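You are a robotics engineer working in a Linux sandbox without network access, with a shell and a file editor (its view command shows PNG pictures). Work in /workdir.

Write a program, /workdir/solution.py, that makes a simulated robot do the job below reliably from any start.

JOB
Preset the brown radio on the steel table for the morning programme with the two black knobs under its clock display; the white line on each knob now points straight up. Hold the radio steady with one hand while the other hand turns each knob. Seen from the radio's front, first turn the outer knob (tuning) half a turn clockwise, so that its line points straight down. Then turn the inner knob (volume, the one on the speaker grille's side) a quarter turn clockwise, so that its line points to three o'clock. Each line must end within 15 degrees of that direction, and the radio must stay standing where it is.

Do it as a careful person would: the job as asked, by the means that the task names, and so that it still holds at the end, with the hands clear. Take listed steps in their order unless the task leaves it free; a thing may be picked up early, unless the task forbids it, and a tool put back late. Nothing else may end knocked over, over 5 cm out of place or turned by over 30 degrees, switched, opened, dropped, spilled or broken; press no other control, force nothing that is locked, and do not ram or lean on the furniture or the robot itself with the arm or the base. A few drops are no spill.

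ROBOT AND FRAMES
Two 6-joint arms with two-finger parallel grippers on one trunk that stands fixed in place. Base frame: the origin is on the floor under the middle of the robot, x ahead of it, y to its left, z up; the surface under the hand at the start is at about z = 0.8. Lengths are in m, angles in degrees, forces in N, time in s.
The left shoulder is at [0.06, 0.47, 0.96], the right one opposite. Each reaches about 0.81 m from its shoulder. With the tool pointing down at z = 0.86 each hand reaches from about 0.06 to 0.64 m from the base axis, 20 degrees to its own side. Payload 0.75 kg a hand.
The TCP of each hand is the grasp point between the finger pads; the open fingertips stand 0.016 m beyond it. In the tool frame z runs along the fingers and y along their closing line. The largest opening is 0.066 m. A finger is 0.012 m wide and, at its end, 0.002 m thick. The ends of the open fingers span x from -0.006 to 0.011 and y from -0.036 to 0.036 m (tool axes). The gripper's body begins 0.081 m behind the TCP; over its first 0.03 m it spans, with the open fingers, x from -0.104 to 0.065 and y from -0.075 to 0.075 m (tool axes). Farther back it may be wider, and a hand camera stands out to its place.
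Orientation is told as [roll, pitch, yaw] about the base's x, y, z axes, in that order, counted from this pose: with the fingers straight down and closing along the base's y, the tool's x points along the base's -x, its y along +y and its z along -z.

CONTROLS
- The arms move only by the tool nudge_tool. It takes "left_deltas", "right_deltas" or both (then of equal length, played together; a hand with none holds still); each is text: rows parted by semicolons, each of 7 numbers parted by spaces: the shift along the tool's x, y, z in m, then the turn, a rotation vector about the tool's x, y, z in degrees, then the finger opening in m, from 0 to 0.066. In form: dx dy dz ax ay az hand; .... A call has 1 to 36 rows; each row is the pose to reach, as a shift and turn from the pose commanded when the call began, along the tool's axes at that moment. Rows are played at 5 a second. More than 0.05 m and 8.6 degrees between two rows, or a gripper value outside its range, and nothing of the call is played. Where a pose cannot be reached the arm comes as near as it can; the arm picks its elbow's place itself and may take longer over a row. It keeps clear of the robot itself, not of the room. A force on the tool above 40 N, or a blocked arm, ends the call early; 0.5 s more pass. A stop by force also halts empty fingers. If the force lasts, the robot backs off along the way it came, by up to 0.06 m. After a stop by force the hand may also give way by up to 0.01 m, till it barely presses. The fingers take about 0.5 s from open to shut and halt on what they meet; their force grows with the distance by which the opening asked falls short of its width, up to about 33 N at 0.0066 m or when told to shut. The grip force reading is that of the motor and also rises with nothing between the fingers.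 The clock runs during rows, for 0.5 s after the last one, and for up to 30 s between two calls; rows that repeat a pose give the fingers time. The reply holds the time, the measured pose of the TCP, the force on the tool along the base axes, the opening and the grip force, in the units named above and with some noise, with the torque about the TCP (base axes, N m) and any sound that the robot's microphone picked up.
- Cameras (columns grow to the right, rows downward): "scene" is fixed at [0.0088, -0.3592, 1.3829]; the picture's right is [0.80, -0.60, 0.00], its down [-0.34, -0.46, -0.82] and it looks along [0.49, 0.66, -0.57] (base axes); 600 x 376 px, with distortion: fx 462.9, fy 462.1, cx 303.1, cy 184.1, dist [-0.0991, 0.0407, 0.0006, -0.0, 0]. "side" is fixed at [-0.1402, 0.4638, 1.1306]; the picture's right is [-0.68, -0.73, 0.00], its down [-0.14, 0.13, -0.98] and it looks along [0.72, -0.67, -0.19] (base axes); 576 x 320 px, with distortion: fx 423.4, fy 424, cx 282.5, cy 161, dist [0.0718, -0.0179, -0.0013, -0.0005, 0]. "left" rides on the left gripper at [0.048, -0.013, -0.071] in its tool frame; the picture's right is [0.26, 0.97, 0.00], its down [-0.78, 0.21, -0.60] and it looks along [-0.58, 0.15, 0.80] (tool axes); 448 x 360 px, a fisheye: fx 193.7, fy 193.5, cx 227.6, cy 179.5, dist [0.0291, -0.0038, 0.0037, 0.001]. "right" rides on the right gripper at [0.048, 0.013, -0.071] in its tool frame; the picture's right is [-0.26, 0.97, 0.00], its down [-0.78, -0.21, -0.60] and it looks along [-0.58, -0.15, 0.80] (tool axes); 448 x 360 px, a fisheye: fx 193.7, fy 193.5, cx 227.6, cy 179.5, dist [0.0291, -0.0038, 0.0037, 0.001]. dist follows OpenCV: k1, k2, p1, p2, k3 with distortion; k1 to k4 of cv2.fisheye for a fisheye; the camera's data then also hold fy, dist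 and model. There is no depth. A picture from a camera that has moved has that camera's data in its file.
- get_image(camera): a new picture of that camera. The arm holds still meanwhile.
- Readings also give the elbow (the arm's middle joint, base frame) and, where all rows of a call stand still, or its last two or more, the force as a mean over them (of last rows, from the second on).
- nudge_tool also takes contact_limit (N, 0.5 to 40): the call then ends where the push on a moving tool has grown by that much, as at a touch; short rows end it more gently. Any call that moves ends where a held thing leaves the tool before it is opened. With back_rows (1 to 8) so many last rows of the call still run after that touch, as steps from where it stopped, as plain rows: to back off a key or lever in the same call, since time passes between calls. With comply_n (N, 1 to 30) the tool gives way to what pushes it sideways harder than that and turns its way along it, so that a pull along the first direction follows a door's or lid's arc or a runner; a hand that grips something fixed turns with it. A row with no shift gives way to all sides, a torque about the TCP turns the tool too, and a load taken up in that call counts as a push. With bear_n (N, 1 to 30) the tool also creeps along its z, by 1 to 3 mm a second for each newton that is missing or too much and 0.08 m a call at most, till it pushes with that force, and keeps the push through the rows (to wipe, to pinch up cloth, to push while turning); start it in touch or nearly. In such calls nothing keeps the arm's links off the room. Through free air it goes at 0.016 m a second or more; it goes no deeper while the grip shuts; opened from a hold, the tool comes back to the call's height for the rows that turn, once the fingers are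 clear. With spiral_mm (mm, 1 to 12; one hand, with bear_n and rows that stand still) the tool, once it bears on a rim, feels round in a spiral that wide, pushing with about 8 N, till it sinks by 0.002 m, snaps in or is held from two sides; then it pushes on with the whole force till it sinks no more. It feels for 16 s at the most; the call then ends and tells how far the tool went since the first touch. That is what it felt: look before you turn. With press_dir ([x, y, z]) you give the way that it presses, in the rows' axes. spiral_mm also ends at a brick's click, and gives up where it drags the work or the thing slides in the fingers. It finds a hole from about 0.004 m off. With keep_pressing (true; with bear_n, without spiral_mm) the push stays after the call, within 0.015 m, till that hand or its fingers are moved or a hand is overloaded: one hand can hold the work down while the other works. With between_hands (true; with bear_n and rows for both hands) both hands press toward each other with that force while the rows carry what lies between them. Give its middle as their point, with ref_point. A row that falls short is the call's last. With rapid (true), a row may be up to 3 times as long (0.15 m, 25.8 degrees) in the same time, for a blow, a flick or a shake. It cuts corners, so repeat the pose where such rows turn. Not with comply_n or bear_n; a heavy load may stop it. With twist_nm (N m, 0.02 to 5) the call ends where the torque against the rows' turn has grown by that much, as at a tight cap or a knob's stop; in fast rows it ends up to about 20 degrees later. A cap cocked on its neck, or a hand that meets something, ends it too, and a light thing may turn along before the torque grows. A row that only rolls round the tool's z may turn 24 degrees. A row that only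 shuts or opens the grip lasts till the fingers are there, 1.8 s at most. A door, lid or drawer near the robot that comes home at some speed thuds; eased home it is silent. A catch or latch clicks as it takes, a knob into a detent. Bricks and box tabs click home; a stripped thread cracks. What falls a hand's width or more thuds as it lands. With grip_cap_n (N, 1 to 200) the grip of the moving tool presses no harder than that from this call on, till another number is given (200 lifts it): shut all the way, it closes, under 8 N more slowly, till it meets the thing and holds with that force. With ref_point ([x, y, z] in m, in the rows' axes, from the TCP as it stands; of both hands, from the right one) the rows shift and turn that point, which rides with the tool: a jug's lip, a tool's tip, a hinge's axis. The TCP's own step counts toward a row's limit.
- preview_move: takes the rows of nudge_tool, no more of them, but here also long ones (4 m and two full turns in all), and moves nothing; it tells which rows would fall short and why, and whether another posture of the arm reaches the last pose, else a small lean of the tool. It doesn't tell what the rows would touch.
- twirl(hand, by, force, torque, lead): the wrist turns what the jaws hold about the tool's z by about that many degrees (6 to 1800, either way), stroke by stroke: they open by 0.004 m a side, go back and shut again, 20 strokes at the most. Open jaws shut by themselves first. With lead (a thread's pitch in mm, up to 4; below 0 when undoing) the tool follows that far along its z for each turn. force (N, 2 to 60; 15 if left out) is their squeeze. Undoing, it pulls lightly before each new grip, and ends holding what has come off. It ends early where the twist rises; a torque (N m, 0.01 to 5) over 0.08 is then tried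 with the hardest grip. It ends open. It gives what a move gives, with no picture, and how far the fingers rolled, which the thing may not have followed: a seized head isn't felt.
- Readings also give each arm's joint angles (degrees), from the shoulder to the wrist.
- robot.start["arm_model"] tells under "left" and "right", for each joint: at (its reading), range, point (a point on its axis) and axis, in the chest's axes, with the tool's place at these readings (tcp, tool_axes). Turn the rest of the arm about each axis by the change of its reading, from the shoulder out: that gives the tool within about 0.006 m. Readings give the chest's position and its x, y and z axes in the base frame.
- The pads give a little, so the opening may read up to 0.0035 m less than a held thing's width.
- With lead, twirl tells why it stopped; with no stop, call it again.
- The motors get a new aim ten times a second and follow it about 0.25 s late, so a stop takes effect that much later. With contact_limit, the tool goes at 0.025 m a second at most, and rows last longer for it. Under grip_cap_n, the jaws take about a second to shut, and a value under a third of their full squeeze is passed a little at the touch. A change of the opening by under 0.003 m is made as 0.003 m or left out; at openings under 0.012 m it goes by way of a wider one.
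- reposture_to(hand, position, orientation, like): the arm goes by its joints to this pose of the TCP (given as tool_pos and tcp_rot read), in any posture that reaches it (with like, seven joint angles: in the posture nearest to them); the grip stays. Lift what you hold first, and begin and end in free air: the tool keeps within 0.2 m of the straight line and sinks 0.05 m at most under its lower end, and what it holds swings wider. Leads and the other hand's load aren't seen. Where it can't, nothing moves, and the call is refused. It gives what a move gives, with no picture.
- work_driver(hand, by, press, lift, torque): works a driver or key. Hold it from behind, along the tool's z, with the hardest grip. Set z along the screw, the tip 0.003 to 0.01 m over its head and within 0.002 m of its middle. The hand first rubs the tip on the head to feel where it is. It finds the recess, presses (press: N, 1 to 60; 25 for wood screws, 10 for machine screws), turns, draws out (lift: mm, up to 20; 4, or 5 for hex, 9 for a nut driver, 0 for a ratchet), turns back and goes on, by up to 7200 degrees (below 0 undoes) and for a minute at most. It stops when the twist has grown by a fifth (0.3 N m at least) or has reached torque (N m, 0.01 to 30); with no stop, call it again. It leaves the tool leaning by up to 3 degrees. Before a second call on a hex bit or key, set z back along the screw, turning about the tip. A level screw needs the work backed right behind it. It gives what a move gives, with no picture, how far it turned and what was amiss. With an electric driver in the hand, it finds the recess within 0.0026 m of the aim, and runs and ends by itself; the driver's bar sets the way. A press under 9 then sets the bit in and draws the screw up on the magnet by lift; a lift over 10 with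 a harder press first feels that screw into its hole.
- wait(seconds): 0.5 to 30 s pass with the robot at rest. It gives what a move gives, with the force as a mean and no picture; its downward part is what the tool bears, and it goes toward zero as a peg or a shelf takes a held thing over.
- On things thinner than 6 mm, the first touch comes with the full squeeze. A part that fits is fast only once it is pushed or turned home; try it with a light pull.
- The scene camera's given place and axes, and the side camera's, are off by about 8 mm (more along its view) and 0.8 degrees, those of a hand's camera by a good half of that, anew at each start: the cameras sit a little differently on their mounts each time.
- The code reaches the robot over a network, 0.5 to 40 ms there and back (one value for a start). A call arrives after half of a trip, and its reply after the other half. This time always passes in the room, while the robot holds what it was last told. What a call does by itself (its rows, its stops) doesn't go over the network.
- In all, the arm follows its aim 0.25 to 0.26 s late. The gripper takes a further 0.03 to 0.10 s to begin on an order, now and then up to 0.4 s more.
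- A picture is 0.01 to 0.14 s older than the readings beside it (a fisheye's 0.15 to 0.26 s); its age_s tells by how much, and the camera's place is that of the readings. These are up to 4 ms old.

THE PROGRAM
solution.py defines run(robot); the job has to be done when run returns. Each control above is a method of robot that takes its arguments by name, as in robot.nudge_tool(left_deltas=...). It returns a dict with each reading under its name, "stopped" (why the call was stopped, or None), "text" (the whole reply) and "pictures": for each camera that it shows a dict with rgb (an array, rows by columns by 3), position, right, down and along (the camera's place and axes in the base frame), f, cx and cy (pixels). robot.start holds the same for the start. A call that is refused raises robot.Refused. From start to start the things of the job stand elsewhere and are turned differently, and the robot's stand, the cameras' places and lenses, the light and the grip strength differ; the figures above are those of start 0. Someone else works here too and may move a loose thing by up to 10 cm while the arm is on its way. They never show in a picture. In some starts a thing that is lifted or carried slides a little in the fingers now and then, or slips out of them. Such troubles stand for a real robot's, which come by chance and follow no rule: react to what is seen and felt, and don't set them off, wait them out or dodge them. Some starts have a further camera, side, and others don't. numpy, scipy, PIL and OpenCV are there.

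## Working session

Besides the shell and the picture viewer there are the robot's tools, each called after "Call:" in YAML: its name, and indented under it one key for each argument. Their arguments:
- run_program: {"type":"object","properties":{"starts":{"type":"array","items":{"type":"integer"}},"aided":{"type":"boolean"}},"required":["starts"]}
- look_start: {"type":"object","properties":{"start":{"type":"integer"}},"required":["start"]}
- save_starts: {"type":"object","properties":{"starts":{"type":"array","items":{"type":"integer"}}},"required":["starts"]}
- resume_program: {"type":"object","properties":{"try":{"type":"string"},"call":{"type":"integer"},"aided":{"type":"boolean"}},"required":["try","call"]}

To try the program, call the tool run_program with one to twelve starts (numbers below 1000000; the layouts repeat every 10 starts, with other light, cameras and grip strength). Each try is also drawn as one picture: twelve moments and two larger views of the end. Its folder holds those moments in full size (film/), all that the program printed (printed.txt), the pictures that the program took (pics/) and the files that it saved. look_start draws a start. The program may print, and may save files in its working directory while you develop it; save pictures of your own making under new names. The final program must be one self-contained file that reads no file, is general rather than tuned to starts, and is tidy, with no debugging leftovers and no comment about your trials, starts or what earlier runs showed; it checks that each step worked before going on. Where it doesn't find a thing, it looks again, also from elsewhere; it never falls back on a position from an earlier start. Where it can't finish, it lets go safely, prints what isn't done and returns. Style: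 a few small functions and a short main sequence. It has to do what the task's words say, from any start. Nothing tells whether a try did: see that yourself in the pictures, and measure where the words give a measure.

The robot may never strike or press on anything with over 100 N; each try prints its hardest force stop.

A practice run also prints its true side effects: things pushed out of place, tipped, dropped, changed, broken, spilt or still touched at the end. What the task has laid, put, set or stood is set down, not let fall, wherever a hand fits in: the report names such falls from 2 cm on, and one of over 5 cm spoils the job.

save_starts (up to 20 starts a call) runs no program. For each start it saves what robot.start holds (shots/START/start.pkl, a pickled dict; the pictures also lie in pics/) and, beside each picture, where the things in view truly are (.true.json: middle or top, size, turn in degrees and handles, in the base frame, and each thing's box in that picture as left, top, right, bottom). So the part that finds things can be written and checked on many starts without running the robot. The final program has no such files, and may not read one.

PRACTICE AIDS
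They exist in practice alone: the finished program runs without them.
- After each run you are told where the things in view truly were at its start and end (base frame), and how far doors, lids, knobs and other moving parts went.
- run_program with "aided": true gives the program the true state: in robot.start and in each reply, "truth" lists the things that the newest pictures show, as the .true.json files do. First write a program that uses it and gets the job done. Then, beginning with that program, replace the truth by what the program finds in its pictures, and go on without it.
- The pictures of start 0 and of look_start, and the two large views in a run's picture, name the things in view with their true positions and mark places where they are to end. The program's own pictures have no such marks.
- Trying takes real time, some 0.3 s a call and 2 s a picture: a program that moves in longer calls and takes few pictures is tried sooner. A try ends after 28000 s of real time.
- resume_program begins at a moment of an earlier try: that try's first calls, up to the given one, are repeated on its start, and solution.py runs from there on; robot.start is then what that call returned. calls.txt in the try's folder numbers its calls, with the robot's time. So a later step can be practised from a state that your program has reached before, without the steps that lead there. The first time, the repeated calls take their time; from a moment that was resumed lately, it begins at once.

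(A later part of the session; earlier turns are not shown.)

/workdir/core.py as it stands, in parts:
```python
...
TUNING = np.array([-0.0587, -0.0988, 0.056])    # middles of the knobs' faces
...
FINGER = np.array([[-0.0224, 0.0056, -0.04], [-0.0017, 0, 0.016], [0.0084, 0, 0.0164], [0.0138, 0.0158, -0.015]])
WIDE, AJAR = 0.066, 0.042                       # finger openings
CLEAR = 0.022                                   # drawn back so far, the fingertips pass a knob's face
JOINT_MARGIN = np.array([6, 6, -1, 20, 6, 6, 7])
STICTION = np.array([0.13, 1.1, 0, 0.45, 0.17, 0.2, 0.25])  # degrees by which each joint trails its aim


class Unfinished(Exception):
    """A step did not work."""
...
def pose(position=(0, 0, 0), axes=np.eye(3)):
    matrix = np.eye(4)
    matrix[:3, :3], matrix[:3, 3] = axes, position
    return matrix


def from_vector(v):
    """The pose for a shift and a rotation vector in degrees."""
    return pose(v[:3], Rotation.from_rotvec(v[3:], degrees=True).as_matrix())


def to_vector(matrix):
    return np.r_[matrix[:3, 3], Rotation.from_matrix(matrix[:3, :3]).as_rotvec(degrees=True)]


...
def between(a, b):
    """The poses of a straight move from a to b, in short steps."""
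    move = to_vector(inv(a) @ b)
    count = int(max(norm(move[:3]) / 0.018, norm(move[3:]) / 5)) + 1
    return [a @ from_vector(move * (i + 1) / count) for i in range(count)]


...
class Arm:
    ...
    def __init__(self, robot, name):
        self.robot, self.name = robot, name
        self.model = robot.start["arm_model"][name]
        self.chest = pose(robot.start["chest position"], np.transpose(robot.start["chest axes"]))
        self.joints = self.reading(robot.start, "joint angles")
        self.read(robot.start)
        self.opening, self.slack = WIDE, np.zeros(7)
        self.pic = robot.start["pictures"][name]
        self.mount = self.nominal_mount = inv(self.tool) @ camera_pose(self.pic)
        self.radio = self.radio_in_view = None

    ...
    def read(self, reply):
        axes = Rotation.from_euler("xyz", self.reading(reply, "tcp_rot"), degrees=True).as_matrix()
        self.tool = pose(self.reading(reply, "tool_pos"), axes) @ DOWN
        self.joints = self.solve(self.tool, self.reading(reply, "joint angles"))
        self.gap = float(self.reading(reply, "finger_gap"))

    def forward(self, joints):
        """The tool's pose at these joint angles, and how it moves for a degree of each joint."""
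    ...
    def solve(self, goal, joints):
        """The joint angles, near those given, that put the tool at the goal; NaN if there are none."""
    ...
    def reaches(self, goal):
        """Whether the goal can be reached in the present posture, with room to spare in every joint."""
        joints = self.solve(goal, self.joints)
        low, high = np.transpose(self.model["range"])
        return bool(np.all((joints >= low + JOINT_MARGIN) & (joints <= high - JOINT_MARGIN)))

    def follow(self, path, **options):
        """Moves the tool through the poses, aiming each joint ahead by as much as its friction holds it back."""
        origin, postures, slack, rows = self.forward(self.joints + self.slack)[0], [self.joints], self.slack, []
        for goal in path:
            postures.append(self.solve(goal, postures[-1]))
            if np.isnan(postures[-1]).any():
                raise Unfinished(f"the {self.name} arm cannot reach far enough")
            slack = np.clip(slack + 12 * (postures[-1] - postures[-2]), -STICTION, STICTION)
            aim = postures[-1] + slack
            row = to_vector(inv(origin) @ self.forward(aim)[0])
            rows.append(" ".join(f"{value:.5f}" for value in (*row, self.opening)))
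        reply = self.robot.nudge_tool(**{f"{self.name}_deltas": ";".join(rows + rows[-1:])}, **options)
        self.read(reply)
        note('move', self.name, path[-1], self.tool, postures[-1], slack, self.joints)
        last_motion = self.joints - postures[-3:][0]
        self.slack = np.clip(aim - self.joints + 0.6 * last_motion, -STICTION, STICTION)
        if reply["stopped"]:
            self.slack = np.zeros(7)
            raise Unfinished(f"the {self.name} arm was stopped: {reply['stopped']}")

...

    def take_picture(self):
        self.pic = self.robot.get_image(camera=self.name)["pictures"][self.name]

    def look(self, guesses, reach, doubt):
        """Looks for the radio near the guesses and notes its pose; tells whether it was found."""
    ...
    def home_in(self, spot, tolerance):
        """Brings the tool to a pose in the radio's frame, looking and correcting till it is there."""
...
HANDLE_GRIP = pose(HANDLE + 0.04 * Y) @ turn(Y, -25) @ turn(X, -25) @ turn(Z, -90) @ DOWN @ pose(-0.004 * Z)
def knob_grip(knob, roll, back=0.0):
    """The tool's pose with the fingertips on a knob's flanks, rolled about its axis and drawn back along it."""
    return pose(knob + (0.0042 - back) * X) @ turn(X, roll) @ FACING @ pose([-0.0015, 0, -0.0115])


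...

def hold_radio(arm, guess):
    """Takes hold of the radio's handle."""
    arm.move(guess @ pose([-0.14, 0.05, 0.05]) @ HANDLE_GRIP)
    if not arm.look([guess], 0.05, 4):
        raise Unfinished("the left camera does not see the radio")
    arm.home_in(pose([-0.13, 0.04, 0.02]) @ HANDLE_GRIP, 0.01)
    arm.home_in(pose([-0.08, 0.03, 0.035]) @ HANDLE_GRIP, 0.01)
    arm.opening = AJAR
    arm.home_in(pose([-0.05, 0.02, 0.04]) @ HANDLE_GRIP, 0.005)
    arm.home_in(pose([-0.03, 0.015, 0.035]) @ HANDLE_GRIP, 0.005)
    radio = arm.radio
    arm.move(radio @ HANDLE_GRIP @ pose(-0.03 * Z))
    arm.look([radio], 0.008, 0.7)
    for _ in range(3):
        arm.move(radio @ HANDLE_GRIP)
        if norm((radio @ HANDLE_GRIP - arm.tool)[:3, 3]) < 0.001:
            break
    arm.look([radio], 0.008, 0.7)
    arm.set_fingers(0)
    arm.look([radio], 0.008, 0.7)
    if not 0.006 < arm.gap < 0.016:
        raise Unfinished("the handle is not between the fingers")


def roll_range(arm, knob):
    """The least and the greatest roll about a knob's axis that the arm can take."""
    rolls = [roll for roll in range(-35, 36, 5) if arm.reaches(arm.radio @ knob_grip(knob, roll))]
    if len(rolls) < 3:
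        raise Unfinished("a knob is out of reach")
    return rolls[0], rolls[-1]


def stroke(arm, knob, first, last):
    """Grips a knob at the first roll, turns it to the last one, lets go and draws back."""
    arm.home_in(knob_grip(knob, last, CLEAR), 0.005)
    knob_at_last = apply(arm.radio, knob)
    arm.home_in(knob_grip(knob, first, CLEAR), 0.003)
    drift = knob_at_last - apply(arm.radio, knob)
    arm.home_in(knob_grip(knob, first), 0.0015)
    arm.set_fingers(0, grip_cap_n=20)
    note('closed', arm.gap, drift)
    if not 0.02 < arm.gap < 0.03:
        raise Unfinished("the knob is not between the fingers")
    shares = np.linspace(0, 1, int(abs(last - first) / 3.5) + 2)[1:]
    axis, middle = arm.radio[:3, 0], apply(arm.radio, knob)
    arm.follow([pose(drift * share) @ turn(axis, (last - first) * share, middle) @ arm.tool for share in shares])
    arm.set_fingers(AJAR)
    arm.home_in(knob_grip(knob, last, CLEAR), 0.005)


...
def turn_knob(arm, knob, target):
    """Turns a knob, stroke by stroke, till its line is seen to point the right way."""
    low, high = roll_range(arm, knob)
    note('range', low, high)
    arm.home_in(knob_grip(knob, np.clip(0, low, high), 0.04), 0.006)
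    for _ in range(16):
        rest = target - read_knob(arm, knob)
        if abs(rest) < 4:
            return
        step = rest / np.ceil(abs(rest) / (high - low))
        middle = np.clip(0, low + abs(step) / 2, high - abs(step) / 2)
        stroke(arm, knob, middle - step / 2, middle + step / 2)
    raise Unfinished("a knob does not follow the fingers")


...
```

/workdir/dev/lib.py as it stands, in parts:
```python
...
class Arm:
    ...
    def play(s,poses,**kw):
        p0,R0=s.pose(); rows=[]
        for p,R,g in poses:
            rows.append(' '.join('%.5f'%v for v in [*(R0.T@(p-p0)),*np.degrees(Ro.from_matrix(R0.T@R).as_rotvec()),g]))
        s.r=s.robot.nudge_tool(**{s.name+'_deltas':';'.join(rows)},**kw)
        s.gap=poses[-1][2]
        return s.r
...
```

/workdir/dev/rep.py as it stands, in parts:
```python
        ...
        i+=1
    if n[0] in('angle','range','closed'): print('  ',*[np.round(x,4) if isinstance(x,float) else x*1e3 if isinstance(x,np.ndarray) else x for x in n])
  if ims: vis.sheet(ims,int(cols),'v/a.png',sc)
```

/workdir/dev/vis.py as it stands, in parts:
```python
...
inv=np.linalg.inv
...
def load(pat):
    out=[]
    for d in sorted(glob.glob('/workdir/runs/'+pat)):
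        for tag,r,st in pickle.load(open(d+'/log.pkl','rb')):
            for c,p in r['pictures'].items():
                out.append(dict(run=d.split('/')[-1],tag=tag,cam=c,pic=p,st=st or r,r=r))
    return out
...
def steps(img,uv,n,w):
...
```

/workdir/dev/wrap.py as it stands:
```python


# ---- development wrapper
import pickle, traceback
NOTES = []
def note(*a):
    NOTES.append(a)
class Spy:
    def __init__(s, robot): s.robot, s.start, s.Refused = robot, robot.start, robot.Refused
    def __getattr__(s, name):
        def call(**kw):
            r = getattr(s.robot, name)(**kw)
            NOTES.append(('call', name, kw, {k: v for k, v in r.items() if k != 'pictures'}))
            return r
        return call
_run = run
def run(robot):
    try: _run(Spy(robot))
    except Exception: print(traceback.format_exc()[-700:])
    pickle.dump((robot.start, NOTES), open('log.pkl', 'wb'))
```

```bash
cd /workdir && ls dev runs && cat dev/hyp3.py && python3 dev/rep.py runs/006_start20 -v | head -90
```

```text
dev:
ba.py
dyn.py
dyn2.py
fitfinger.py
fitradio.py
hyp.py
hyp2.py
hyp3.py
kin.py
lib.py
mounts.pkl
radio.py
radio2.py
rep.py
show.py
t1.py
t2.py
t3.py
t4.py
t5.py
vis.py
wrap.py

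runs:
002_start0
002_start3
003_start20
003_start21
003_start22
003_start24
003_start27
003_start29
004_start13
004_start3
005_start20
005_start27
006_start20
006_start27
import sys; sys.path.insert(0,'dev'); sys.path.insert(0,'.')
from hyp2 import *
import glob
np.set_printoptions(precision=2,suppress=True,linewidth=200,floatmode='fixed')
class R: start=pickle.load(open('shots/0/start.pkl','rb'))
A={h:Arm(R,h) for h in('left','right')}; S=[]
for s,h in zip(pickle.load(open('/tmp/seq.pkl','rb')),['left','right']*2):
    S.append((h,[dict(q0=s[i-1,1],q1=s[i,1],aims=s[i:i+1,0],grip=False) for i in range(1,len(s))]))
for run in sys.argv[1:]:
    for h in A: S.append((h,seq(run,h)))
for h,s in S:
    for m in s: m['J']=A[h].forward(m['q1'])[1][:3]*1e3
def ev(d,c0,g,sel):
    E=[]
    for h,s in sel:
        c=c0.copy()
        for m in s:
            q=m['q0']; dirn=np.zeros(7)
            for a in m['aims']:
                q2=np.clip(q,a-c-d,a-c+d); dirn=np.where(abs(q2-q)>1e-9,np.sign(q2-q),dirn); q=q2
            e=m['q1']-q
            if not m['grip']: E.append(m['J']@e); c=c-g*e
    E=np.array(E); n=np.linalg.norm(E,axis=1); return np.r_[np.median(n),np.percentile(n,80)]
d=np.array([.13,1.1,0,.45,.17,.2,.25]); c0=np.array([0,-.5,0,0,0,-.15,0])
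for g in(0,.15,.3,.5,.7,1): print(g,'dyn',ev(d,c0,g,S[:4]),'runs r',ev(d,c0,g,S[5::2]),'runs l',ev(d,c0,g,S[4::2]))
for j in(0,1,3,4,5,6):
    print(j,*[ev(d+np.eye(7)[j]*x,c0,.3,S) for x in(-.13,-.06,0,.06,.12)])
   move l t=5 [-1.6  1.6  1.8] dq [ 0.3 -0.5  0.2  0.1  0.3 -0.0] F [  6.4 -13.9   1.5] gap 0.066 0.0  
mount left [-0.0  0.0  0.0]
   move r t=9 [-1.7 -2.6  1.4] dq [ 0.3 -0.5  0.5 -0.3  0.6  0.5] F [ 0.9 15.3  0.6] gap 0.066 0.0  
mount right [ 0.1  0.2 -0.0]
   move r t=13 [ 0.2  0.6 -5.2] dq [ 0.0  0.7 -0.1 -0.1  0.1 -0.5] F [ -0.3 -18.2  -3.4] gap 0.066 0.1  
 0 r 172 0.72 ok est-true [10.3  0.4 10.8] [ 0.0 -3.1 -0.4] tcp [-194.4 -103.6  191.6] | true [455.0  66.0] -2 0.0 0.0
   move r t=18 [-0.2  1.1  1.3] dq [ 0.1  0.2 -0.4 -0.1  0.4  0.6] F [ 1.3 18.3 -1.3] gap 0.066 0.1  
 1 r 121 0.55 ok est-true [12.8  3.2 12.6] [ 0.5 -3.2  0.3] tcp [-205.8 -173.5  177.9] | true [455.0  66.0] -2 0.0 0.0
   move l t=22 [ 0.3 -0.9 -5.3] dq [ 0.1  0.6  0.2 -0.3 -0.2  0.1] F [-9.8  9.7 -7.4] gap 0.066 0.1  
 2 l 104 0.53 ok est-true [ 0.0 -5.3  7.0] [ 1.3 -1.6 -1.0] tcp [-139.1   96.3  236.6] | true [455.0  66.0] -2 0.0 0.0
   move l t=23 [ 0.2  1.4 -0.4] dq [-0.2 -0.0 -0.0  0.4  0.4 -0.6] F [-2.7 -0.8  5.3] gap 0.066 0.0  
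 3 l 104 0.53 ok est-true [-1.6 -7.3  5.9] [ 1.4 -1.4 -1.2] tcp [-130.1   84.7  207.4] | true [455.0  66.0] -2 0.0 0.0
   move l t=25 [ 0.4 -1.0  0.3] dq [ 0.0  0.2 -0.3  0.1  0.2  0.2] F [-11.9  11.3  -5.8] gap 0.066 0.1  
 4 l  59 0.48 ok est-true [-0.7 -4.8  7.1] [ 1.9 -1.4 -0.9] tcp [-81.7  69.0 221.2] | true [455.0  66.0] -2 0.0 0.0
   move l t=26 [ 0.5 -0.5  0.3] dq [-0.0  0.2 -0.3  0.1  0.2  0.0] F [-12.4  10.6  -6.5] gap 0.0421 0.0  
 5 l  26 0.51 ok est-true [ 3.4 -6.6  1.4] [ 1.1 -0.8 -1.3] tcp [-55.6  62.0 233.0] | true [455.0  66.0] -2 0.0 0.0
   move l t=27 [0.6 0.1 0.3] dq [-0.0  0.0 -0.1 -0.2 -0.0 -0.0] F [-0.4 -2.0  6.4] gap 0.0421 0.0  
 6 l  35 0.69 ok est-true [  7.2  -5.7 -14.2] [ 0.6  0.3 -1.6] tcp [-55.7  60.4 242.4] | true [455.0  66.0] -2 0.0 0.0
   move l t=28 [ 0.2 -0.3  1.7] dq [-0.1 -0.1 -0.1  0.3  0.1 -0.2] F [ 0.4 -2.0  6.5] gap 0.0421 0.2  
 7 l  36 0.71 ok est-true [ 4.7 -5.6 -9.5] [ 0.9 -0.1 -1.3] tcp [-48.5  61.7 224.5] | true [455.0  66.0] -2 0.0 0.0
   move l t=29 [-0.9  0.3 -1.4] dq [-0.1 -0.0  0.3  0.5 -0.1 -0.6] F [-13.3  10.8  -5.2] gap 0.0421 0.0  
 8 l  34 0.49 ok est-true [  4.7  -5.2 -17.5] [ 0.6  0.2 -1.3] tcp [-32.6  56.4 228.8] | true [455.0  66.0] -2 0.0 0.0
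   move l t=30 [-0.1 -0.6  0.5] dq [ 0.2 -0.1  0.1 -0.6 -0.3  0.1] F [ 2.4 -3.2  7.0] gap 0.0421 0.1  
 9 l  35 0.70 ok est-true [  3.3  -5.8 -13.9] [ 0.7  0.0 -1.3] tcp [-30.1  56.8 219.3] | true [455.0  66.0] -2 0.0 0.0
   move l t=31 [-1.3  0.4 -1.4] dq [0.0 0.0 0.1 0.1 0.3 0.4] F [-13.7  10.1  -3.2] gap 0.0421 0.2  
10 l  15 0.31 NO est-true [  5.0  -5.4 -12.6] [ 0.5  0.0 -1.1] tcp [-16.0  54.2 209.3] | true [455.0  66.0] -2 0.0 0.0
   move l t=32 [3.8 0.3 8.7] dq [-0.3 -0.4 -0.7  0.2  0.1 -0.5] F [-11.3  12.0   5.1] gap 0.0421 0.0  
   move l t=33 [3.7 0.0 8.3] dq [-0.2 -0.5 -0.4 -0.0 -0.4  0.1] F [ 8.6 -4.1 21.3] gap 0.0412 0.0  
   move l t=34 [3.2 0.1 8.2] dq [-0.1 -0.6 -0.3 -0.3 -0.4  0.6] F [ 4.4  2.3 17.8] gap 0.04 0.1  
11 l  13 0.23 NO est-true [  8.2  -5.6 -15.6] [ 0.5  1.3 -1.0] tcp [ -3.6  41.8 197.1] | true [455.0  66.0] -2 0.0 0.0
   move l t=36 [-4.7 -0.6 -6.8] dq [ 0.3  0.2  0.6  0.4  0.2 -0.2] F [ 2.0  1.5 15.9] gap 0.0071 31.1  
12 l  16 0.47 NO est-true [ -4.5  -4.3 -13.6] [-0.0 -0.2 -0.5] tcp [  5.7  39.8 188.4] | true [454.0  66.0] -2 -0.0 -0.0
13 r 135 0.60 ok est-true [11.8  3.2 11.7] [ 0.2 -3.1 -0.1] tcp [-203.7 -175.0  177.7] | true [454.0  66.0] -2 -0.0 -0.0
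   move r t=38 [-0.0  0.2 -2.5] dq [-0.1  0.2 -0.3  0.6 -0.2 -0.3] F [ -4.7 -16.0   2.4] gap 0.066 0.1  
14 r 135 0.66 ok est-true [6.8 4.6 9.2] [ 0.1 -3.0  0.2] tcp [-147.9  -99.6  103.8] | true [454.0  66.0] -2 -0.0 -0.0
   range -35 30
   move r t=40 [-0.4 -1.2  1.1] dq [ 0.0 -0.3  0.4 -0.3  0.0 -0.0] F [ -5.2 -16.6   5.6] gap 0.0421 0.1  
15 r  75 0.56 ok est-true [4.7 4.9 6.8] [-0.0 -3.0  0.2] tcp [-100.7 -100.3   67.5] | true [454.0  66.0] -2 -0.0 -0.0
   angle 1.0195
   move r t=42 [-0.1  0.4 -2.0] dq [ 0.0  0.3 -0.2  0.2 -0.1 -0.2] F [ 3.2 13.6 -8.6] gap 0.0421 0.1  
16 r  68 0.50 ok est-true [2.9 7.4 6.5] [ 0.4 -2.7  0.7] tcp [ -83.4 -104.8   61.2] | true [454.0  66.0] -2 0.0 0.0
   move r t=45 [ 0.9  1.1 -0.4] dq [-0.1 -0.0 -0.0 -0.0 -0.5 -0.1] F [ -5.0 -23.2   3.6] gap 0.0421 0.0  
17 r  83 0.66 ok est-true [2.9 3.8 7.8] [-0.1 -2.8  0.1] tcp [-84.0 -90.3  61.5] | true [454.0  66.0] -2 0.0 0.0
   move r t=46 [-1.5 -1.7 -1.7] dq [ 0.1  0.2  0.2 -0.0  0.4  0.4] F [ 2.3  2.4 -0.7] gap 0.0421 0.1  
18 r  84 0.68 ok est-true [3.2 3.3 8.3] [-0.3 -3.3 -0.2] tcp [-86.6 -96.2  61.1] | true [454.0  66.0] -2 0.0 0.0
   move r t=48 [-0.7  1.7  0.1] dq [ 0.1  0.2 -0.6  0.4  0.1 -0.9] F [-10.4 -24.9   5.2] gap 0.0414 0.0  
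19 r  61 0.54 ok est-true [3.3 3.8 6.5] [-0.5 -3.3 -0.1] tcp [-63.5 -93.7  65.1] | true [454.0  66.0] -2 0.0 0.0
   move r t=49 [-1.1  1.1  1.7] dq [ 0.2 -0.1  0.1 -0.3  0.0  0.7] F [-3.1  2.3  7.5] gap 0.0414 0.0  
20 r  61 0.53 ok est-true [3.5 4.1 6.6] [-0.4 -3.6 -0.2] tcp [-64.0 -93.9  64.7] | true [454.0  66.0] -2 0.0 0.3
   move r t=50 [-1.4  0.8  1.1] dq [ 0.1  0.0 -0.3  0.3  0.3 -0.4] F [-12.3 -24.8   7.9] gap 0.0412 0.1  
21 r  63 0.55 ok est-true [3.5 3.8 7.1] [-0.5 -3.4  0.0] tcp [-64.1 -93.7  63.7] | true [454.0  66.0] -2 0.0 0.7
   move r t=51 [-0.6  0.5 -2.7] dq [ 0.1  0.3  0.0 -0.1 -0.2  0.4] F [ 3.7 21.2 -5.0] gap 0.0419 0.1  
22 r  61 0.53 ok est-true [3.6 3.6 5.8] [-0.4 -3.4  0.1] tcp [-63.5 -94.1  61.8] | true [454.0  66.0] -2 0.0 0.7
   move r t=52 [-0.4  0.6 -1.4] dq [ 0.0 -0.1  0.4 -0.1 -0.5  0.1] F [ 4.4 25.2 -5.2] gap 0.0419 0.0  
23 r  60 0.52 ok est-true [3.4 3.9 6.7] [-0.5 -3.5 -0.0] tcp [-63.1 -94.4  60.7] | true [454.0  66.0] -2 0.0 0.7
   move r t=53 [-0.1 -1.1 -0.4] dq [-0.1 -0.1  0.3  0.2 -0.1 -0.5] F [ -7.0 -17.6  -1.8] gap 0.0421 0.5  
24 r  66 0.58 ok est-true [3.2 4.0 6.6] [-0.4 -3.4 -0.0] tcp [-62.8 -96.0  62.8] | true [454.0  66.0] -2 0.0 -0.0
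   move r t=55 [ 2.9 -1.0 -0.6] dq [-0.4  0.0 -0.2  0.3 -0.3 -0.1] F [ -3.5 -11.5  -0.3] gap 0.0271 18.2  
   closed 0.0271 [-0.1  4.1 -1.8]
   move r t=59 [ 0.4 -0.4  1.4] dq [ 0.0 -0.1  0.1 -0.5  0.3  1.0] F [ 7.9 22.1 -8.9] gap 0.0271 17.5  
   move r t=61 [ 1.4 -1.7  1.7] dq [-0.2 -0.3  0.2  0.0  0.0 -0.4] F [ 5.3 14.7 -9.6] gap 0.0421 0.0  
   move r t=62 [ 1.0 -0.4  0.6] dq [-0.1  0.0 -0.0 -0.3  0.2  0.4] F [ 7.1 15.6 -9.0] gap 0.0421 0.1  
25 r  73 0.52 ok est-true [2.6 7.5 6.4] [ 0.3 -2.5  0.5] tcp [ -82.3 -105.4   63.4] | true [453.0  65.0] -2 60.4 0.0
   angle 61.8121
   move r t=63 [ 0.4 -1.3 -0.1] dq [ 0.0  0.0  0.1  0.1  0.4 -0.2] F [ 1.8  6.5 -9.7] gap 0.0421 0.1  
26 r  77 0.55 ok est-true [3.3 7.9 6.2] [ 0.4 -2.4  0.7] tcp [ -85.1 -104.5   63.1] | true [453.0  65.0] -2 60.4 0.0
   move r t=66 [-0.9  1.2 -0.6] dq [ 0.1  0.0  0.1  0.0 -0.3 -0.2] F [ -5.2 -21.9   3.3] gap 0.0421 0.0  
27 r  93 0.74 ok est-true [3.4 4.8 7.8] [-0.4 -2.7  0.2] tcp [-85.9 -90.8  61.1] | true [453.0  65.0] -2 60.4 0.0
   move r t=67 [0.3 1.1 0.6] dq [-0.0  0.1 -0.4  0.2  0.0 -0.3] F [-2.9 -8.4  2.0] gap 0.0421 0.1  
28 r  88 0.73 ok est-true [3.4 4.5 7.7] [-0.3 -3.0 -0.2] tcp [-84.5 -93.5  63.9] | true [453.0  65.0] -2 60.4 -0.0
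   move r t=68 [-0.2 -0.6  1.2] dq [-0.0 -0.3  0.4 -0.0 -0.1 -0.1] F [ -7.4 -18.6   3.8] gap 0.0421 0.0  
29 r  70 0.61 ok est-true [3.6 4.9 6.5] [-0.3 -3.2 -0.2] tcp [-62.9 -95.8  65.4] | true [453.0  65.0] -2 60.4 -0.0
   move r t=70 [-0.7 -0.3  2.2] dq [ 0.1  0.1 -0.5  0.0  0.9 -0.1] F [-10.1 -28.0   6.6] gap 0.0412 0.1  
30 r  62 0.54 ok est-true [3.4 4.6 6.8] [-0.4 -3.3 -0.3] tcp [-63.2 -94.9  65.1] | true [453.0  65.0] -2 60.4 0.0
   move r t=71 [-0.8  0.6 -0.5] dq [ 0.1  0.0  0.0 -0.0 -0.0  0.4] F [ 0.5 12.3  2.7] gap 0.0416 0.0  
31 r  63 0.55 ok est-true [3.2 5.0 6.5] [-0.4 -3.2 -0.3] tcp [-63.4 -94.7  62.9] | true [453.0  65.0] -2 60.4 0.7
   move r t=73 [ 1.9 -1.7 -0.4] dq [-0.2  0.0  0.2 -0.3 -0.1  0.2] F [ 1.9 15.4  2.9] gap 0.0271 17.6  
   closed 0.0271 [ 0.0  3.4 -1.4]
   move r t=77 [0.1 0.6 0.7] dq [-0.0 -0.1 -0.0 -0.1 -0.1  0.4] F [ 3.6 15.6 -7.0] gap 0.0271 17.9  
   move r t=78 [ 0.3 -0.2 -0.7] dq [-0.2 -0.1  0.3 -0.7 -0.7  0.4] F [ 6.1 13.4 -5.9] gap 0.0421 0.1  
   move r t=80 [ 0.7 -0.1 -2.7] dq [-0.1  0.3 -0.1 -0.1 -0.2  0.1] F [ 6.8 14.8 -9.6] gap 0.0421 0.0  
32 r  71 0.53 ok est-true [2.6 8.0 6.3] [ 0.3 -2.8  0.3] tcp [ -83.7 -105.5   60.3] | true [453.0  65.0] -2 120.3 0.2
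   angle 119.5508
   move r t=81 [ 0.1  0.0 -0.8] dq [ 0.0  0.2 -0.1  0.1  0.1 -0.5] F [ 5.1 16.3 -9.4] gap 0.0421 0.0  
33 r  81 0.58 ok est-true [3.0 8.0 6.4] [ 0.4 -2.6  0.7] tcp [ -85.2 -102.6   62.0] | true [453.0  65.0] -2 120.3 0.2
   move r t=84 [-0.2  0.5  0.7] dq [ 0.0  0.1 -0.3 -0.0  0.3 -0.0] F [ -5.0 -23.1   4.1] gap 0.0421 0.2  
34 r  88 0.71 ok est-true [3.3 4.4 8.0] [-0.3 -2.9 -0.1] tcp [-85.3 -91.1  62.4] | true [453.0  65.0] -2 120.3 0.2
   move r t=85 [ 0.1 -0.6 -1.5] dq [-0.1 -0.0  0.3  0.1 -0.3 -0.5] F [1.3 2.7 2.8] gap 0.0421 0.0  
35 r  89 0.72 ok est-true [3.1 4.3 7.7] [-0.2 -3.0 -0.2] tcp [-84.5 -95.3  61.7] | true [453.0  65.0] -2 120.3 0.2
   move r t=86 [-0.4 -0.7  1.7] dq [ 0.0 -0.2  0.0  0.1  0.3  0.2] F [ -7.2 -17.6   4.2] gap 0.0421 0.1  
```

```bash
cd /workdir && cat dev/hyp2.py && cat dev/t5.py && cat dev/vis.py && cat runs/006_start20/printed.txt | head; python3 -c "
import pickle
st,N=pickle.load(open('runs/006_start20/log.pkl','rb'))
for n in N:
    if n[0]=='call' and n[1]=='nudge_tool':
        print(n[3].keys()); print(n[3]['text'][:1500]); break
print(st['truth'])
"
```

```text
import sys; sys.path.insert(0,'dev'); sys.path.insert(0,'.')
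import pickle,numpy as np,cv2
from core import *
def seq(run,h):
  st,N=pickle.load(open(run+'/log.pkl','rb'))
  class R: start=st
  a=Arm(R,h); C=a.tool.copy(); out=[]
  for n in N:
        if n[0]=='call' and n[1]=='nudge_tool' and h+'_deltas' in n[2]:
                rows=np.array([r.split() for r in n[2][h+'_deltas'].split(';')],float); q0=a.joints; A=[]; q=q0
                for v in rows: q=a.solve(C@from_vector(v[:6]),q); A.append(q)
                C=C@from_vector(rows[-1,:6]); a.read(n[3]); out.append(dict(q0=q0,q1=a.joints,aims=np.array(A),grip=a.gap<.03,F=n[3][h+'_contact_force']))
  return out
if __name__=='__main__':
 im=np.full((6*160,1500,3),255,np.uint8); x=30
 for run in sys.argv[2:]:
  for s in seq(run,sys.argv[1]):
    e=np.delete(s['aims'][-1]-s['q1'],2); mv=np.delete(s['q1']-s['q0'],2); x+=16
    for j in range(6):
        k=(80,28,60,70,70,70)[j]; y=int(j*160+80-e[j]*k)
        cv2.circle(im,(x,y),6 if abs(mv[j])>3 else 3,(0,0,255) if mv[j]>.15 else (255,0,0) if mv[j]<-.15 else (140,140,140),1 if s['grip'] else -1)
  x+=40
 for j in range(6):
    k=(80,28,60,70,70,70)[j]
    for v in np.arange(-2.5,2.6,.5):
        if abs(v*k)<78: y=int(j*160+80-v*k); im[y,30:]=np.minimum(im[y,30:],120 if v==0 else 220); cv2.putText(im,'%.1f'%v,(0,y+4),0,.35,(0,0,0))
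 cv2.imwrite('v/a.png',im)
import sys; sys.path.insert(0,'dev'); sys.path.insert(0,'.')
from rep import *
def ov2(d,M=None,k=2):
    M=d['fit'][0] if M is None else M; pic=d['pic']; mask=room_mask(pic,d['mount'],d['gap'])
    r,g,b=cv2.split(cv2.GaussianBlur(pic["rgb"].astype(np.float32), (0, 0), 0.7)); red=(r-(g+b)/2)*mask
    _,uv,n,w=outline(pic,radio_edges,M); ok=np.isfinite(sample(mask,uv)); q,h=find_steps(red,uv,n,2); e=abs(dot(q-uv,n))
    cols=[(0,0,255) if hh<4 else (0,255,0) if ee<.6 else (0,255,255) for hh,ee in zip(h[ok],e[ok])]
    p=dict(pic); p['rgb']=np.uint8(255*(pic['rgb']/255)**.7); p['rgb'][np.isnan(mask),2]=120
    return vis.draw(p,uv[ok],k,(0,20,448,360),cols)
if __name__=='__main__':
    L=looks(sys.argv[1]); vis.sheet([ov2(L[int(i)]) for i in sys.argv[2:]],2,'v/a.png',1)
import pickle,glob,numpy as np,cv2
from scipy.spatial.transform import Rotation as Ro
from scipy.optimize import least_squares
from scipy.ndimage import map_coordinates, gaussian_filter
from lib import *
from show import sheet
def project(pic,P):
    P=np.asarray(P); r=np.hypot(P[...,0],P[...,1])+1e-12
    if pic['model']=='fisheye':
        t=np.arctan2(r,P[...,2]); k=pic['dist']
        d=t*(1+k[0]*t**2+k[1]*t**4+k[2]*t**6+k[3]*t**8)/r
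        return np.stack([pic['f']*d*P[...,0]+pic['cx'],pic['fy']*d*P[...,1]+pic['cy']],-1)
    K=np.array([[pic['f'],0,pic['cx']],[0,pic['fy'],pic['cy']],[0,0,1]])
    return cv2.projectPoints(P.reshape(-1,3),np.zeros(3),np.zeros(3),K,np.array(pic['dist']))[0].reshape(P.shape[:-1]+(2,))
def rays(pic,uv):
    uv=np.asarray(uv,float); x=(uv[...,0]-pic['cx'])/pic['f']; y=(uv[...,1]-pic['cy'])/pic['fy']
    d=np.hypot(x,y)+1e-12; t=d.copy(); k=pic['dist']
    for _ in range(8): t=d/(1+k[0]*t**2+k[1]*t**4+k[2]*t**6+k[3]*t**8)
    return np.stack([np.sin(t)*x/d,np.sin(t)*y/d,np.cos(t)],-1)
def T(R=np.eye(3),p=(0,0,0)):
    M=np.eye(4); M[:3,:3]=R; M[:3,3]=p; return M
inv=np.linalg.inv
def ap(M,P): return np.asarray(P)@M[:3,:3].T+M[:3,3]
def se3(v): return T(Ro.from_rotvec(v[3:6]).as_matrix(),v[:3])
def campose(pic): return T(Ro.from_matrix(np.column_stack([pic['right'],pic['down'],pic['along']])).as_matrix(),pic['position'])
def toolpose(r,h): return T(Ro.from_euler('xyz',r[h+'_tcp_rot'],degrees=True).as_matrix()@DOWN,r[h+'_tool_pos'])
def load(pat):
    out=[]
    for d in sorted(glob.glob('/workdir/runs/'+pat)):
        for tag,r,st in pickle.load(open(d+'/log.pkl','rb')):
            for c,p in r['pictures'].items():
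                out.append(dict(run=d.split('/')[-1],tag=tag,cam=c,pic=p,st=st or r,r=r))
    return out
def draw(pic,uv,k=3,box=None,cols=None,flip=True):
    im=cv2.resize(np.ascontiguousarray(pic['rgb'][:,:,::-1]),None,fx=k,fy=k,interpolation=cv2.INTER_CUBIC)
    for i,p in enumerate(uv):
        if np.all(np.abs(p)<2000): cv2.circle(im,tuple(int(v) for v in np.round((p+.5)*k-.5)),1,(0,255,0) if cols is None else cols[i],-1)
    if flip: im=im[::-1,::-1]
    if box: im=im[box[1]*k:box[3]*k,box[0]*k:box[2]*k]
    return np.ascontiguousarray(im)
def steps(img,uv,n,w):
    s=np.arange(-w-1,w+1.01,0.5); t=np.stack([-n[:,1],n[:,0]],1)
    prof=0
    for o in (-1,0,1):
        q=uv[:,None]+s[None,:,None]*n[:,None]+o*t[:,None]
        prof=prof+map_coordinates(img,[q[...,1],q[...,0]],order=1,mode='nearest')/3
    g=prof[:,4:]-prof[:,:-4]; s=s[2:-2]
    i=np.argmax((g*np.exp(-0.5*(s/w)**2))[:,1:-1],1)+1; r=np.arange(len(i))
    a,b,c=g[r,i-1],g[r,i],g[r,i+1]
    off=s[i]+0.5*np.clip(0.5*(a-c)/np.minimum(a-2*b+c,-1e-6),-1,1)
    return uv+off[:,None]*n,b
179.80714862886896 90.26526245983345
dict_keys(['stopped', 'text', 'time', 'left_tool_pos', 'left_tcp_rot', 'left_contact_force', 'left_torque', 'left_finger_gap', 'left_grip_force', 'left_joint angles', 'left_elbow', 'right_tool_pos', 'right_tcp_rot', 'right_contact_force', 'right_torque', 'right_finger_gap', 'right_grip_force', 'right_joint angles', 'right_elbow', "left joints allow a turn about the tool's z of", 'chest position', 'chest axes', 'truth'])
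time: 4.6
left_tool_pos: [0.2984, 0.1916, 1.1218]
left_tcp_rot: [-3.8, -85.2, -16.2]
left_contact_force: [6.4, -13.9, 1.5]
left_torque: [0.03, 0.27, -0.25]
left_finger_gap: 0.066
left_grip_force: 0.0
left_joint angles: [76.3, -22.1, 0.0, 136.0, -100.1, 57.4, 115.7]
left_elbow: [0.0461, 0.5261, 1.2601]
right_tool_pos: [0.3337, -0.1178, 0.9898]
right_tcp_rot: [-0.5, 0.3, 0.1]
right_contact_force: [-3.8, -3.7, -3.4]
right_torque: [0.21, -0.27, -0.02]
right_finger_gap: 0.066
right_grip_force: 0.0
right_joint angles: [52.1, 18.2, 0.0, 78.9, 0.0, 83.5, 52.0]
right_elbow: [0.1519, -0.3509, 1.2261]
left joints allow a turn about the tool's z of: [290.0, -60.0]
chest position: [-0.0001, 0.0001, 0.9601]
chest axes: [[1.0, 0.0, 0.0], [0.0, 1.0, 0.0], [0.0, 0.0, 1.0]]
[{'name': 'kitchen radio', 'centre': [0.455, 0.066, 0.896], 'size': [0.26, 0.086, 0.192], 'yaw': -92.0, 'tilt': 0, 'foot_top_z': [0.8, 0.992], 'handles': [[0.455, 0.066, 0.984]]}, {'name': 'kitchen radio tuning knob', 'centre': [0.401, -0.031, 0.856], 'handles': [[0.399, -0.031, 0.856]], 'moves': 'turns', 'axis': [1.0, -0.03, 0.0], 'pivot': [0.409, -0.032, 0.856], 'now': 0.0, 'shut_open': [0.0, 270.0]}, {'name': 'kitchen radio volume knob', 'centre': [0.402, 0.015, 0.856], 'handles': [[0.4, 0.015, 0.856]], 'moves': 'turns', 'axis': [1.0, -0.03, 0.0], 'pivot': [0.41, 0.015, 0.856], 'now': 0.0, 'shut_open': [0.0, 270.0]}, {'name': 'fresh persimmon slice', 'centre': [0.335, -0.15, 0.806], 'size': [0.06, 0.06, 0.013], 'yaw': 90.0, 'tilt': 0, 'foot_top_z': [0.8, 0.813]}, {'name': 'fresh persimmon slice', 'centre': [0.335, -0.075, 0.806], 'size': [0.06, 0.06, 0.013], 'yaw': 90.0, 'tilt': 0, 'foot_top_z': [0.8, 0.813]}, {'name': 'dehydrator door', 'centre': [0.524, -0.132, 0.9], 'handles': [[0.485, -0.31, 0.9]], 'moves': 'turns',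 'axis': [0.0, 0.0, -1.0], 'pivot': [0.515, 0.08, 0.804], 'now': 0.0, 'shut_open': [0.0, 100.0]}, {'name': 'fresh persimmon slice', 'centre': [0.335, -0.225, 0.806], 'size': [0.06, 0.06, 0.013], 'yaw': 90.0, 'tilt': 0, 'foot_top_z': [0.8, 0.813]}, {'name': 'fresh persimmon slice', 'centre': [0.335, 0.0, 0.806], 'size': [0.06, 0.06, 0.013], 'yaw': 90.0, 'tilt': 0, 'foot_top_z': [0.8, 0.813]}, {'name': 'dried jujube', 'centre': [0.375, 0.25, 0.809], 'size': [0.032, 0.019, 0.019], 'yaw': -140.0, 'tilt': 0, 'foot_top_z': [0.8, 0.819]}, {'name': 'dehydrator dial', 'centre': [0.505, -0.27, 1.038], 'handles': [[0.499, -0.27, 1.038]], 'moves': 'turns', 'axis': [1.0, 0.0, 0.0], 'pivot': [0.515, -0.27, 1.038], 'now': -0.0, 'shut_open': [0.0, 100.0]}, {'name': 'dried jujube', 'centre': [0.379, 0.297, 0.808], 'size': [0.032, 0.019, 0.018], 'yaw': -155.0, 'tilt': 34, 'foot_top_z': [0.791, 0.825]}, {'name': 'tea brewer start key', 'centre': [0.525, 0.252, 0.827], 'handles': [[0.522, 0.252, 0.827]], 'moves': 'slides', 'axis': [1.0, 0.0, 0.0], 'now': -0.0, 'shut_open': [0.0, 0.003]}, {'name': 'dried jujube', 'centre': [0.375, 0.35, 0.809], 'size': [0.032, 0.019, 0.019], 'yaw': -180.0, 'tilt': 0, 'foot_top_z': [0.8, 0.819]}, {'name': 'kitchen tongs', 'centre': [0.3, 0.415, 0.815], 'size': [0.269, 0.045, 0.03], 'yaw': 94.0, 'tilt': 0, 'foot_top_z': [0.8, 0.83], 'handles': [[0.317, 0.384, 0.815]]}, {'name': 'brewing jug lid', 'centre': [0.645, 0.28, 1.005], 'size': [0.14, 0.14, 0.044], 'yaw': 90.0, 'tilt': 0, 'foot_top_z': [0.983, 1.027], 'handles': [[0.645, 0.28, 1.02]]}, {'name': 'earthen brewing jug', 'centre': [0.645, 0.256, 0.924], 'size': [0.213, 0.156, 0.125], 'yaw': -90.0, 'tilt': 0, 'foot_top_z': [0.862, 0.987]}]
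```

View /workdir/start0/pics/000_scene.png

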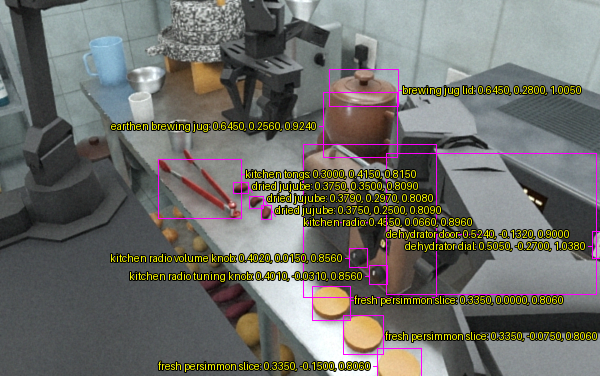

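```bash
cd /workdir && ls runs/006_start20 runs/006_start20/film | head -40; cat dev/show.py
```

```text
runs/006_start20:
calls.txt
film
film.png
log.pkl
pics
printed.txt
solution.py

runs/006_start20/film:
00_0s.png
01_18s.png
02_29s.png
03_40s.png
04_51s.png
05_66s.png
06_78s.png
07_90s.png
08_102s.png
09_116s.png
10_130s.png
11_142s.png
import pickle,cv2,numpy as np,sys
def sheet(ims,cols,out,k=1):
    ims=[cv2.resize(i,None,fx=k,fy=k,interpolation=cv2.INTER_CUBIC) for i in ims]
    h=max(i.shape[0] for i in ims);w=max(i.shape[1] for i in ims)
    ims=[cv2.copyMakeBorder(i,0,h-i.shape[0],0,w-i.shape[1],0) for i in ims]
    ims+=[np.zeros_like(ims[0])]*(-len(ims)%cols)
    cv2.imwrite(out,np.vstack([np.hstack(ims[r:r+cols]) for r in range(0,len(ims),cols)]))
if __name__=='__main__':
    L=pickle.load(open(sys.argv[1]+'/log.pkl','rb')); ims=[]
    sel=sys.argv[4].split(',') if len(sys.argv)>4 else None
    for tag,r,_ in L:
        for c,p in r['pictures'].items():
            if sel and not any(tag.startswith(s) for s in sel): continue
            im=p['rgb'][:,:,::-1].copy()
            if c in('left','right'): im=im[::-1,::-1].copy()
            cv2.putText(im,tag,(5,20),0,0.6,(0,255,255),1); ims.append(im)
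    sheet(ims,int(sys.argv[2]),'v/s.png',float(sys.argv[3]))
```

```bash
cd /workdir && cp core.py dev/core_v1.py && python3 - <<'EOF'
s=open('core.py').read()
def rep(a,b):
    global s
    assert s.count(a)==1,(s.count(a),a)
    s=s.replace(a,b)
rep('''WIDE, AJAR = 0.066, 0.042                       # finger openings
''','''WIDE, AJAR = 0.066, 0.036                       # finger openings
''')
rep('''  # degrees by which each joint trails its aim
''','''  # degrees by which each joint trails its aim
SAG = np.array([0, -0.5, 0, 0, 0, -0.15, 0])                # degrees to aim beside a joint's goal, for the weight
''')
rep('''    """The poses of a straight move from a to b, in short steps."""''','''    """The poses of a straight move from a to b, in short steps that ease into the end."""''')
rep('''    return [a @ from_vector(move * (i + 1) / count) for i in range(count)]''',
'''    return [a @ from_vector(move * i / count) for i in (*range(1, count), count - 0.3, count)]''')
rep('''        self.opening, self.slack = WIDE, np.zeros(7)
''','''        self.opening, self.aim, self.sag = WIDE, self.joints, SAG
''')
a=s.index('    def follow('); b=s.index('    def take_picture')
s=s[:a]+'''    def play(self, rows, **options):
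        text = ";".join(" ".join(f"{value:.5f}" for value in (*row, self.opening)) for row in rows)
        reply = self.robot.nudge_tool(**{f"{self.name}_deltas": text}, **options)
        self.read(reply)
        if reply["stopped"]:
            self.aim = self.joints
            raise Unfinished(f"the {self.name} arm was stopped: {reply['stopped']}")

    def follow(self, path):
        """Moves the tool through the poses, aiming each joint ahead by as much as its friction holds it back.

        Gives the angles by which the joints fall short in the end.
        """
        origin, posture, rows = self.forward(self.aim)[0], self.joints, []
        slack = np.clip(self.aim - self.sag - posture, -STICTION, STICTION)
        for goal in path:
            before, posture = posture, self.solve(goal, posture)
            if np.isnan(posture).any():
                raise Unfinished(f"the {self.name} arm cannot reach far enough")
            slack = np.clip(slack + 12 * (posture - before), -STICTION, STICTION)
            rows.append(to_vector(inv(origin) @ self.forward(posture + slack + self.sag)[0]))
        self.aim = posture + slack + self.sag
        self.play(rows + rows[-1:])
        note('move', self.name, path[-1], self.tool, posture, self.sag, self.joints)
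        return posture - self.joints

    def move(self, *goals):
        """Moves through free air in straight lines, and learns from the miss how the arm sags."""
        path = [step for a, b in zip((self.tool, *goals), goals) for step in between(a, b)]
        for first in range(0, len(path), 35):
            short = self.follow(path[first:first + 35])
        self.sag = self.sag + 0.3 * np.clip(short, -1, 1)

    def set_fingers(self, opening, **options):
        self.opening = opening
        self.play(np.zeros((4, 6)), **options)

'''+s[b:]
a=s.index('def hold_radio'); b=s.index('def roll_range')
s=s[:a]+'''def hold_radio(arm, guess):
    """Takes hold of the radio's handle, coming from the front, where the camera sees most of the radio."""
    arm.move(guess @ pose([-0.14, 0.05, 0.05]) @ HANDLE_GRIP)
    if not arm.look([guess], 0.05, 4):
        raise Unfinished("the left camera does not see the radio")
    arm.opening = 0.042
    for offset in ([-0.13, 0.04, 0.02], [-0.08, 0.03, 0.035], [-0.035, 0.015, 0.035]):
        arm.home_in(pose(offset) @ HANDLE_GRIP, 0.005)
    grip = arm.radio @ HANDLE_GRIP
    arm.move(grip @ pose(-0.03 * Z))
    for _ in range(3):
        arm.move(grip)
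        if norm((grip - arm.tool)[:3, 3]) < 0.0015:
            break
    arm.set_fingers(0)
    note('held', arm.gap, (arm.tool - grip)[:3, 3])
    if not 0.006 < arm.gap < 0.016:
        raise Unfinished("the handle is not between the fingers")


'''+s[b:]
rep('''    """The least and the greatest roll about a knob's axis that the arm can take."""
    rolls = [roll for roll in range(-35, 36, 5) if arm.reaches(arm.radio @ knob_grip(knob, roll))]
''','''    """The least and the greatest roll about a knob's axis that the arm can take, clear of the other knob."""
    rolls = range(-25, 36, 5) if knob is TUNING else range(-35, 26, 5)
    rolls = [roll for roll in rolls if arm.reaches(arm.radio @ knob_grip(knob, roll))]
''')
rep("(0.0042 - back)","(0.003 - back)")
rep("knob_grip(knob, first), 0.0015)","knob_grip(knob, first), 0.002)")
rep("abs(rest) < 4","abs(rest) < 6")
open('core.py','w').write(s)
r=open('dev/rep.py').read().replace("('angle','range','closed')","('angle','range','closed','held')"); open('dev/rep.py','w').write(r)
EOF
cat core.py dev/wrap.py > solution.py
```

```text
(no output)
```

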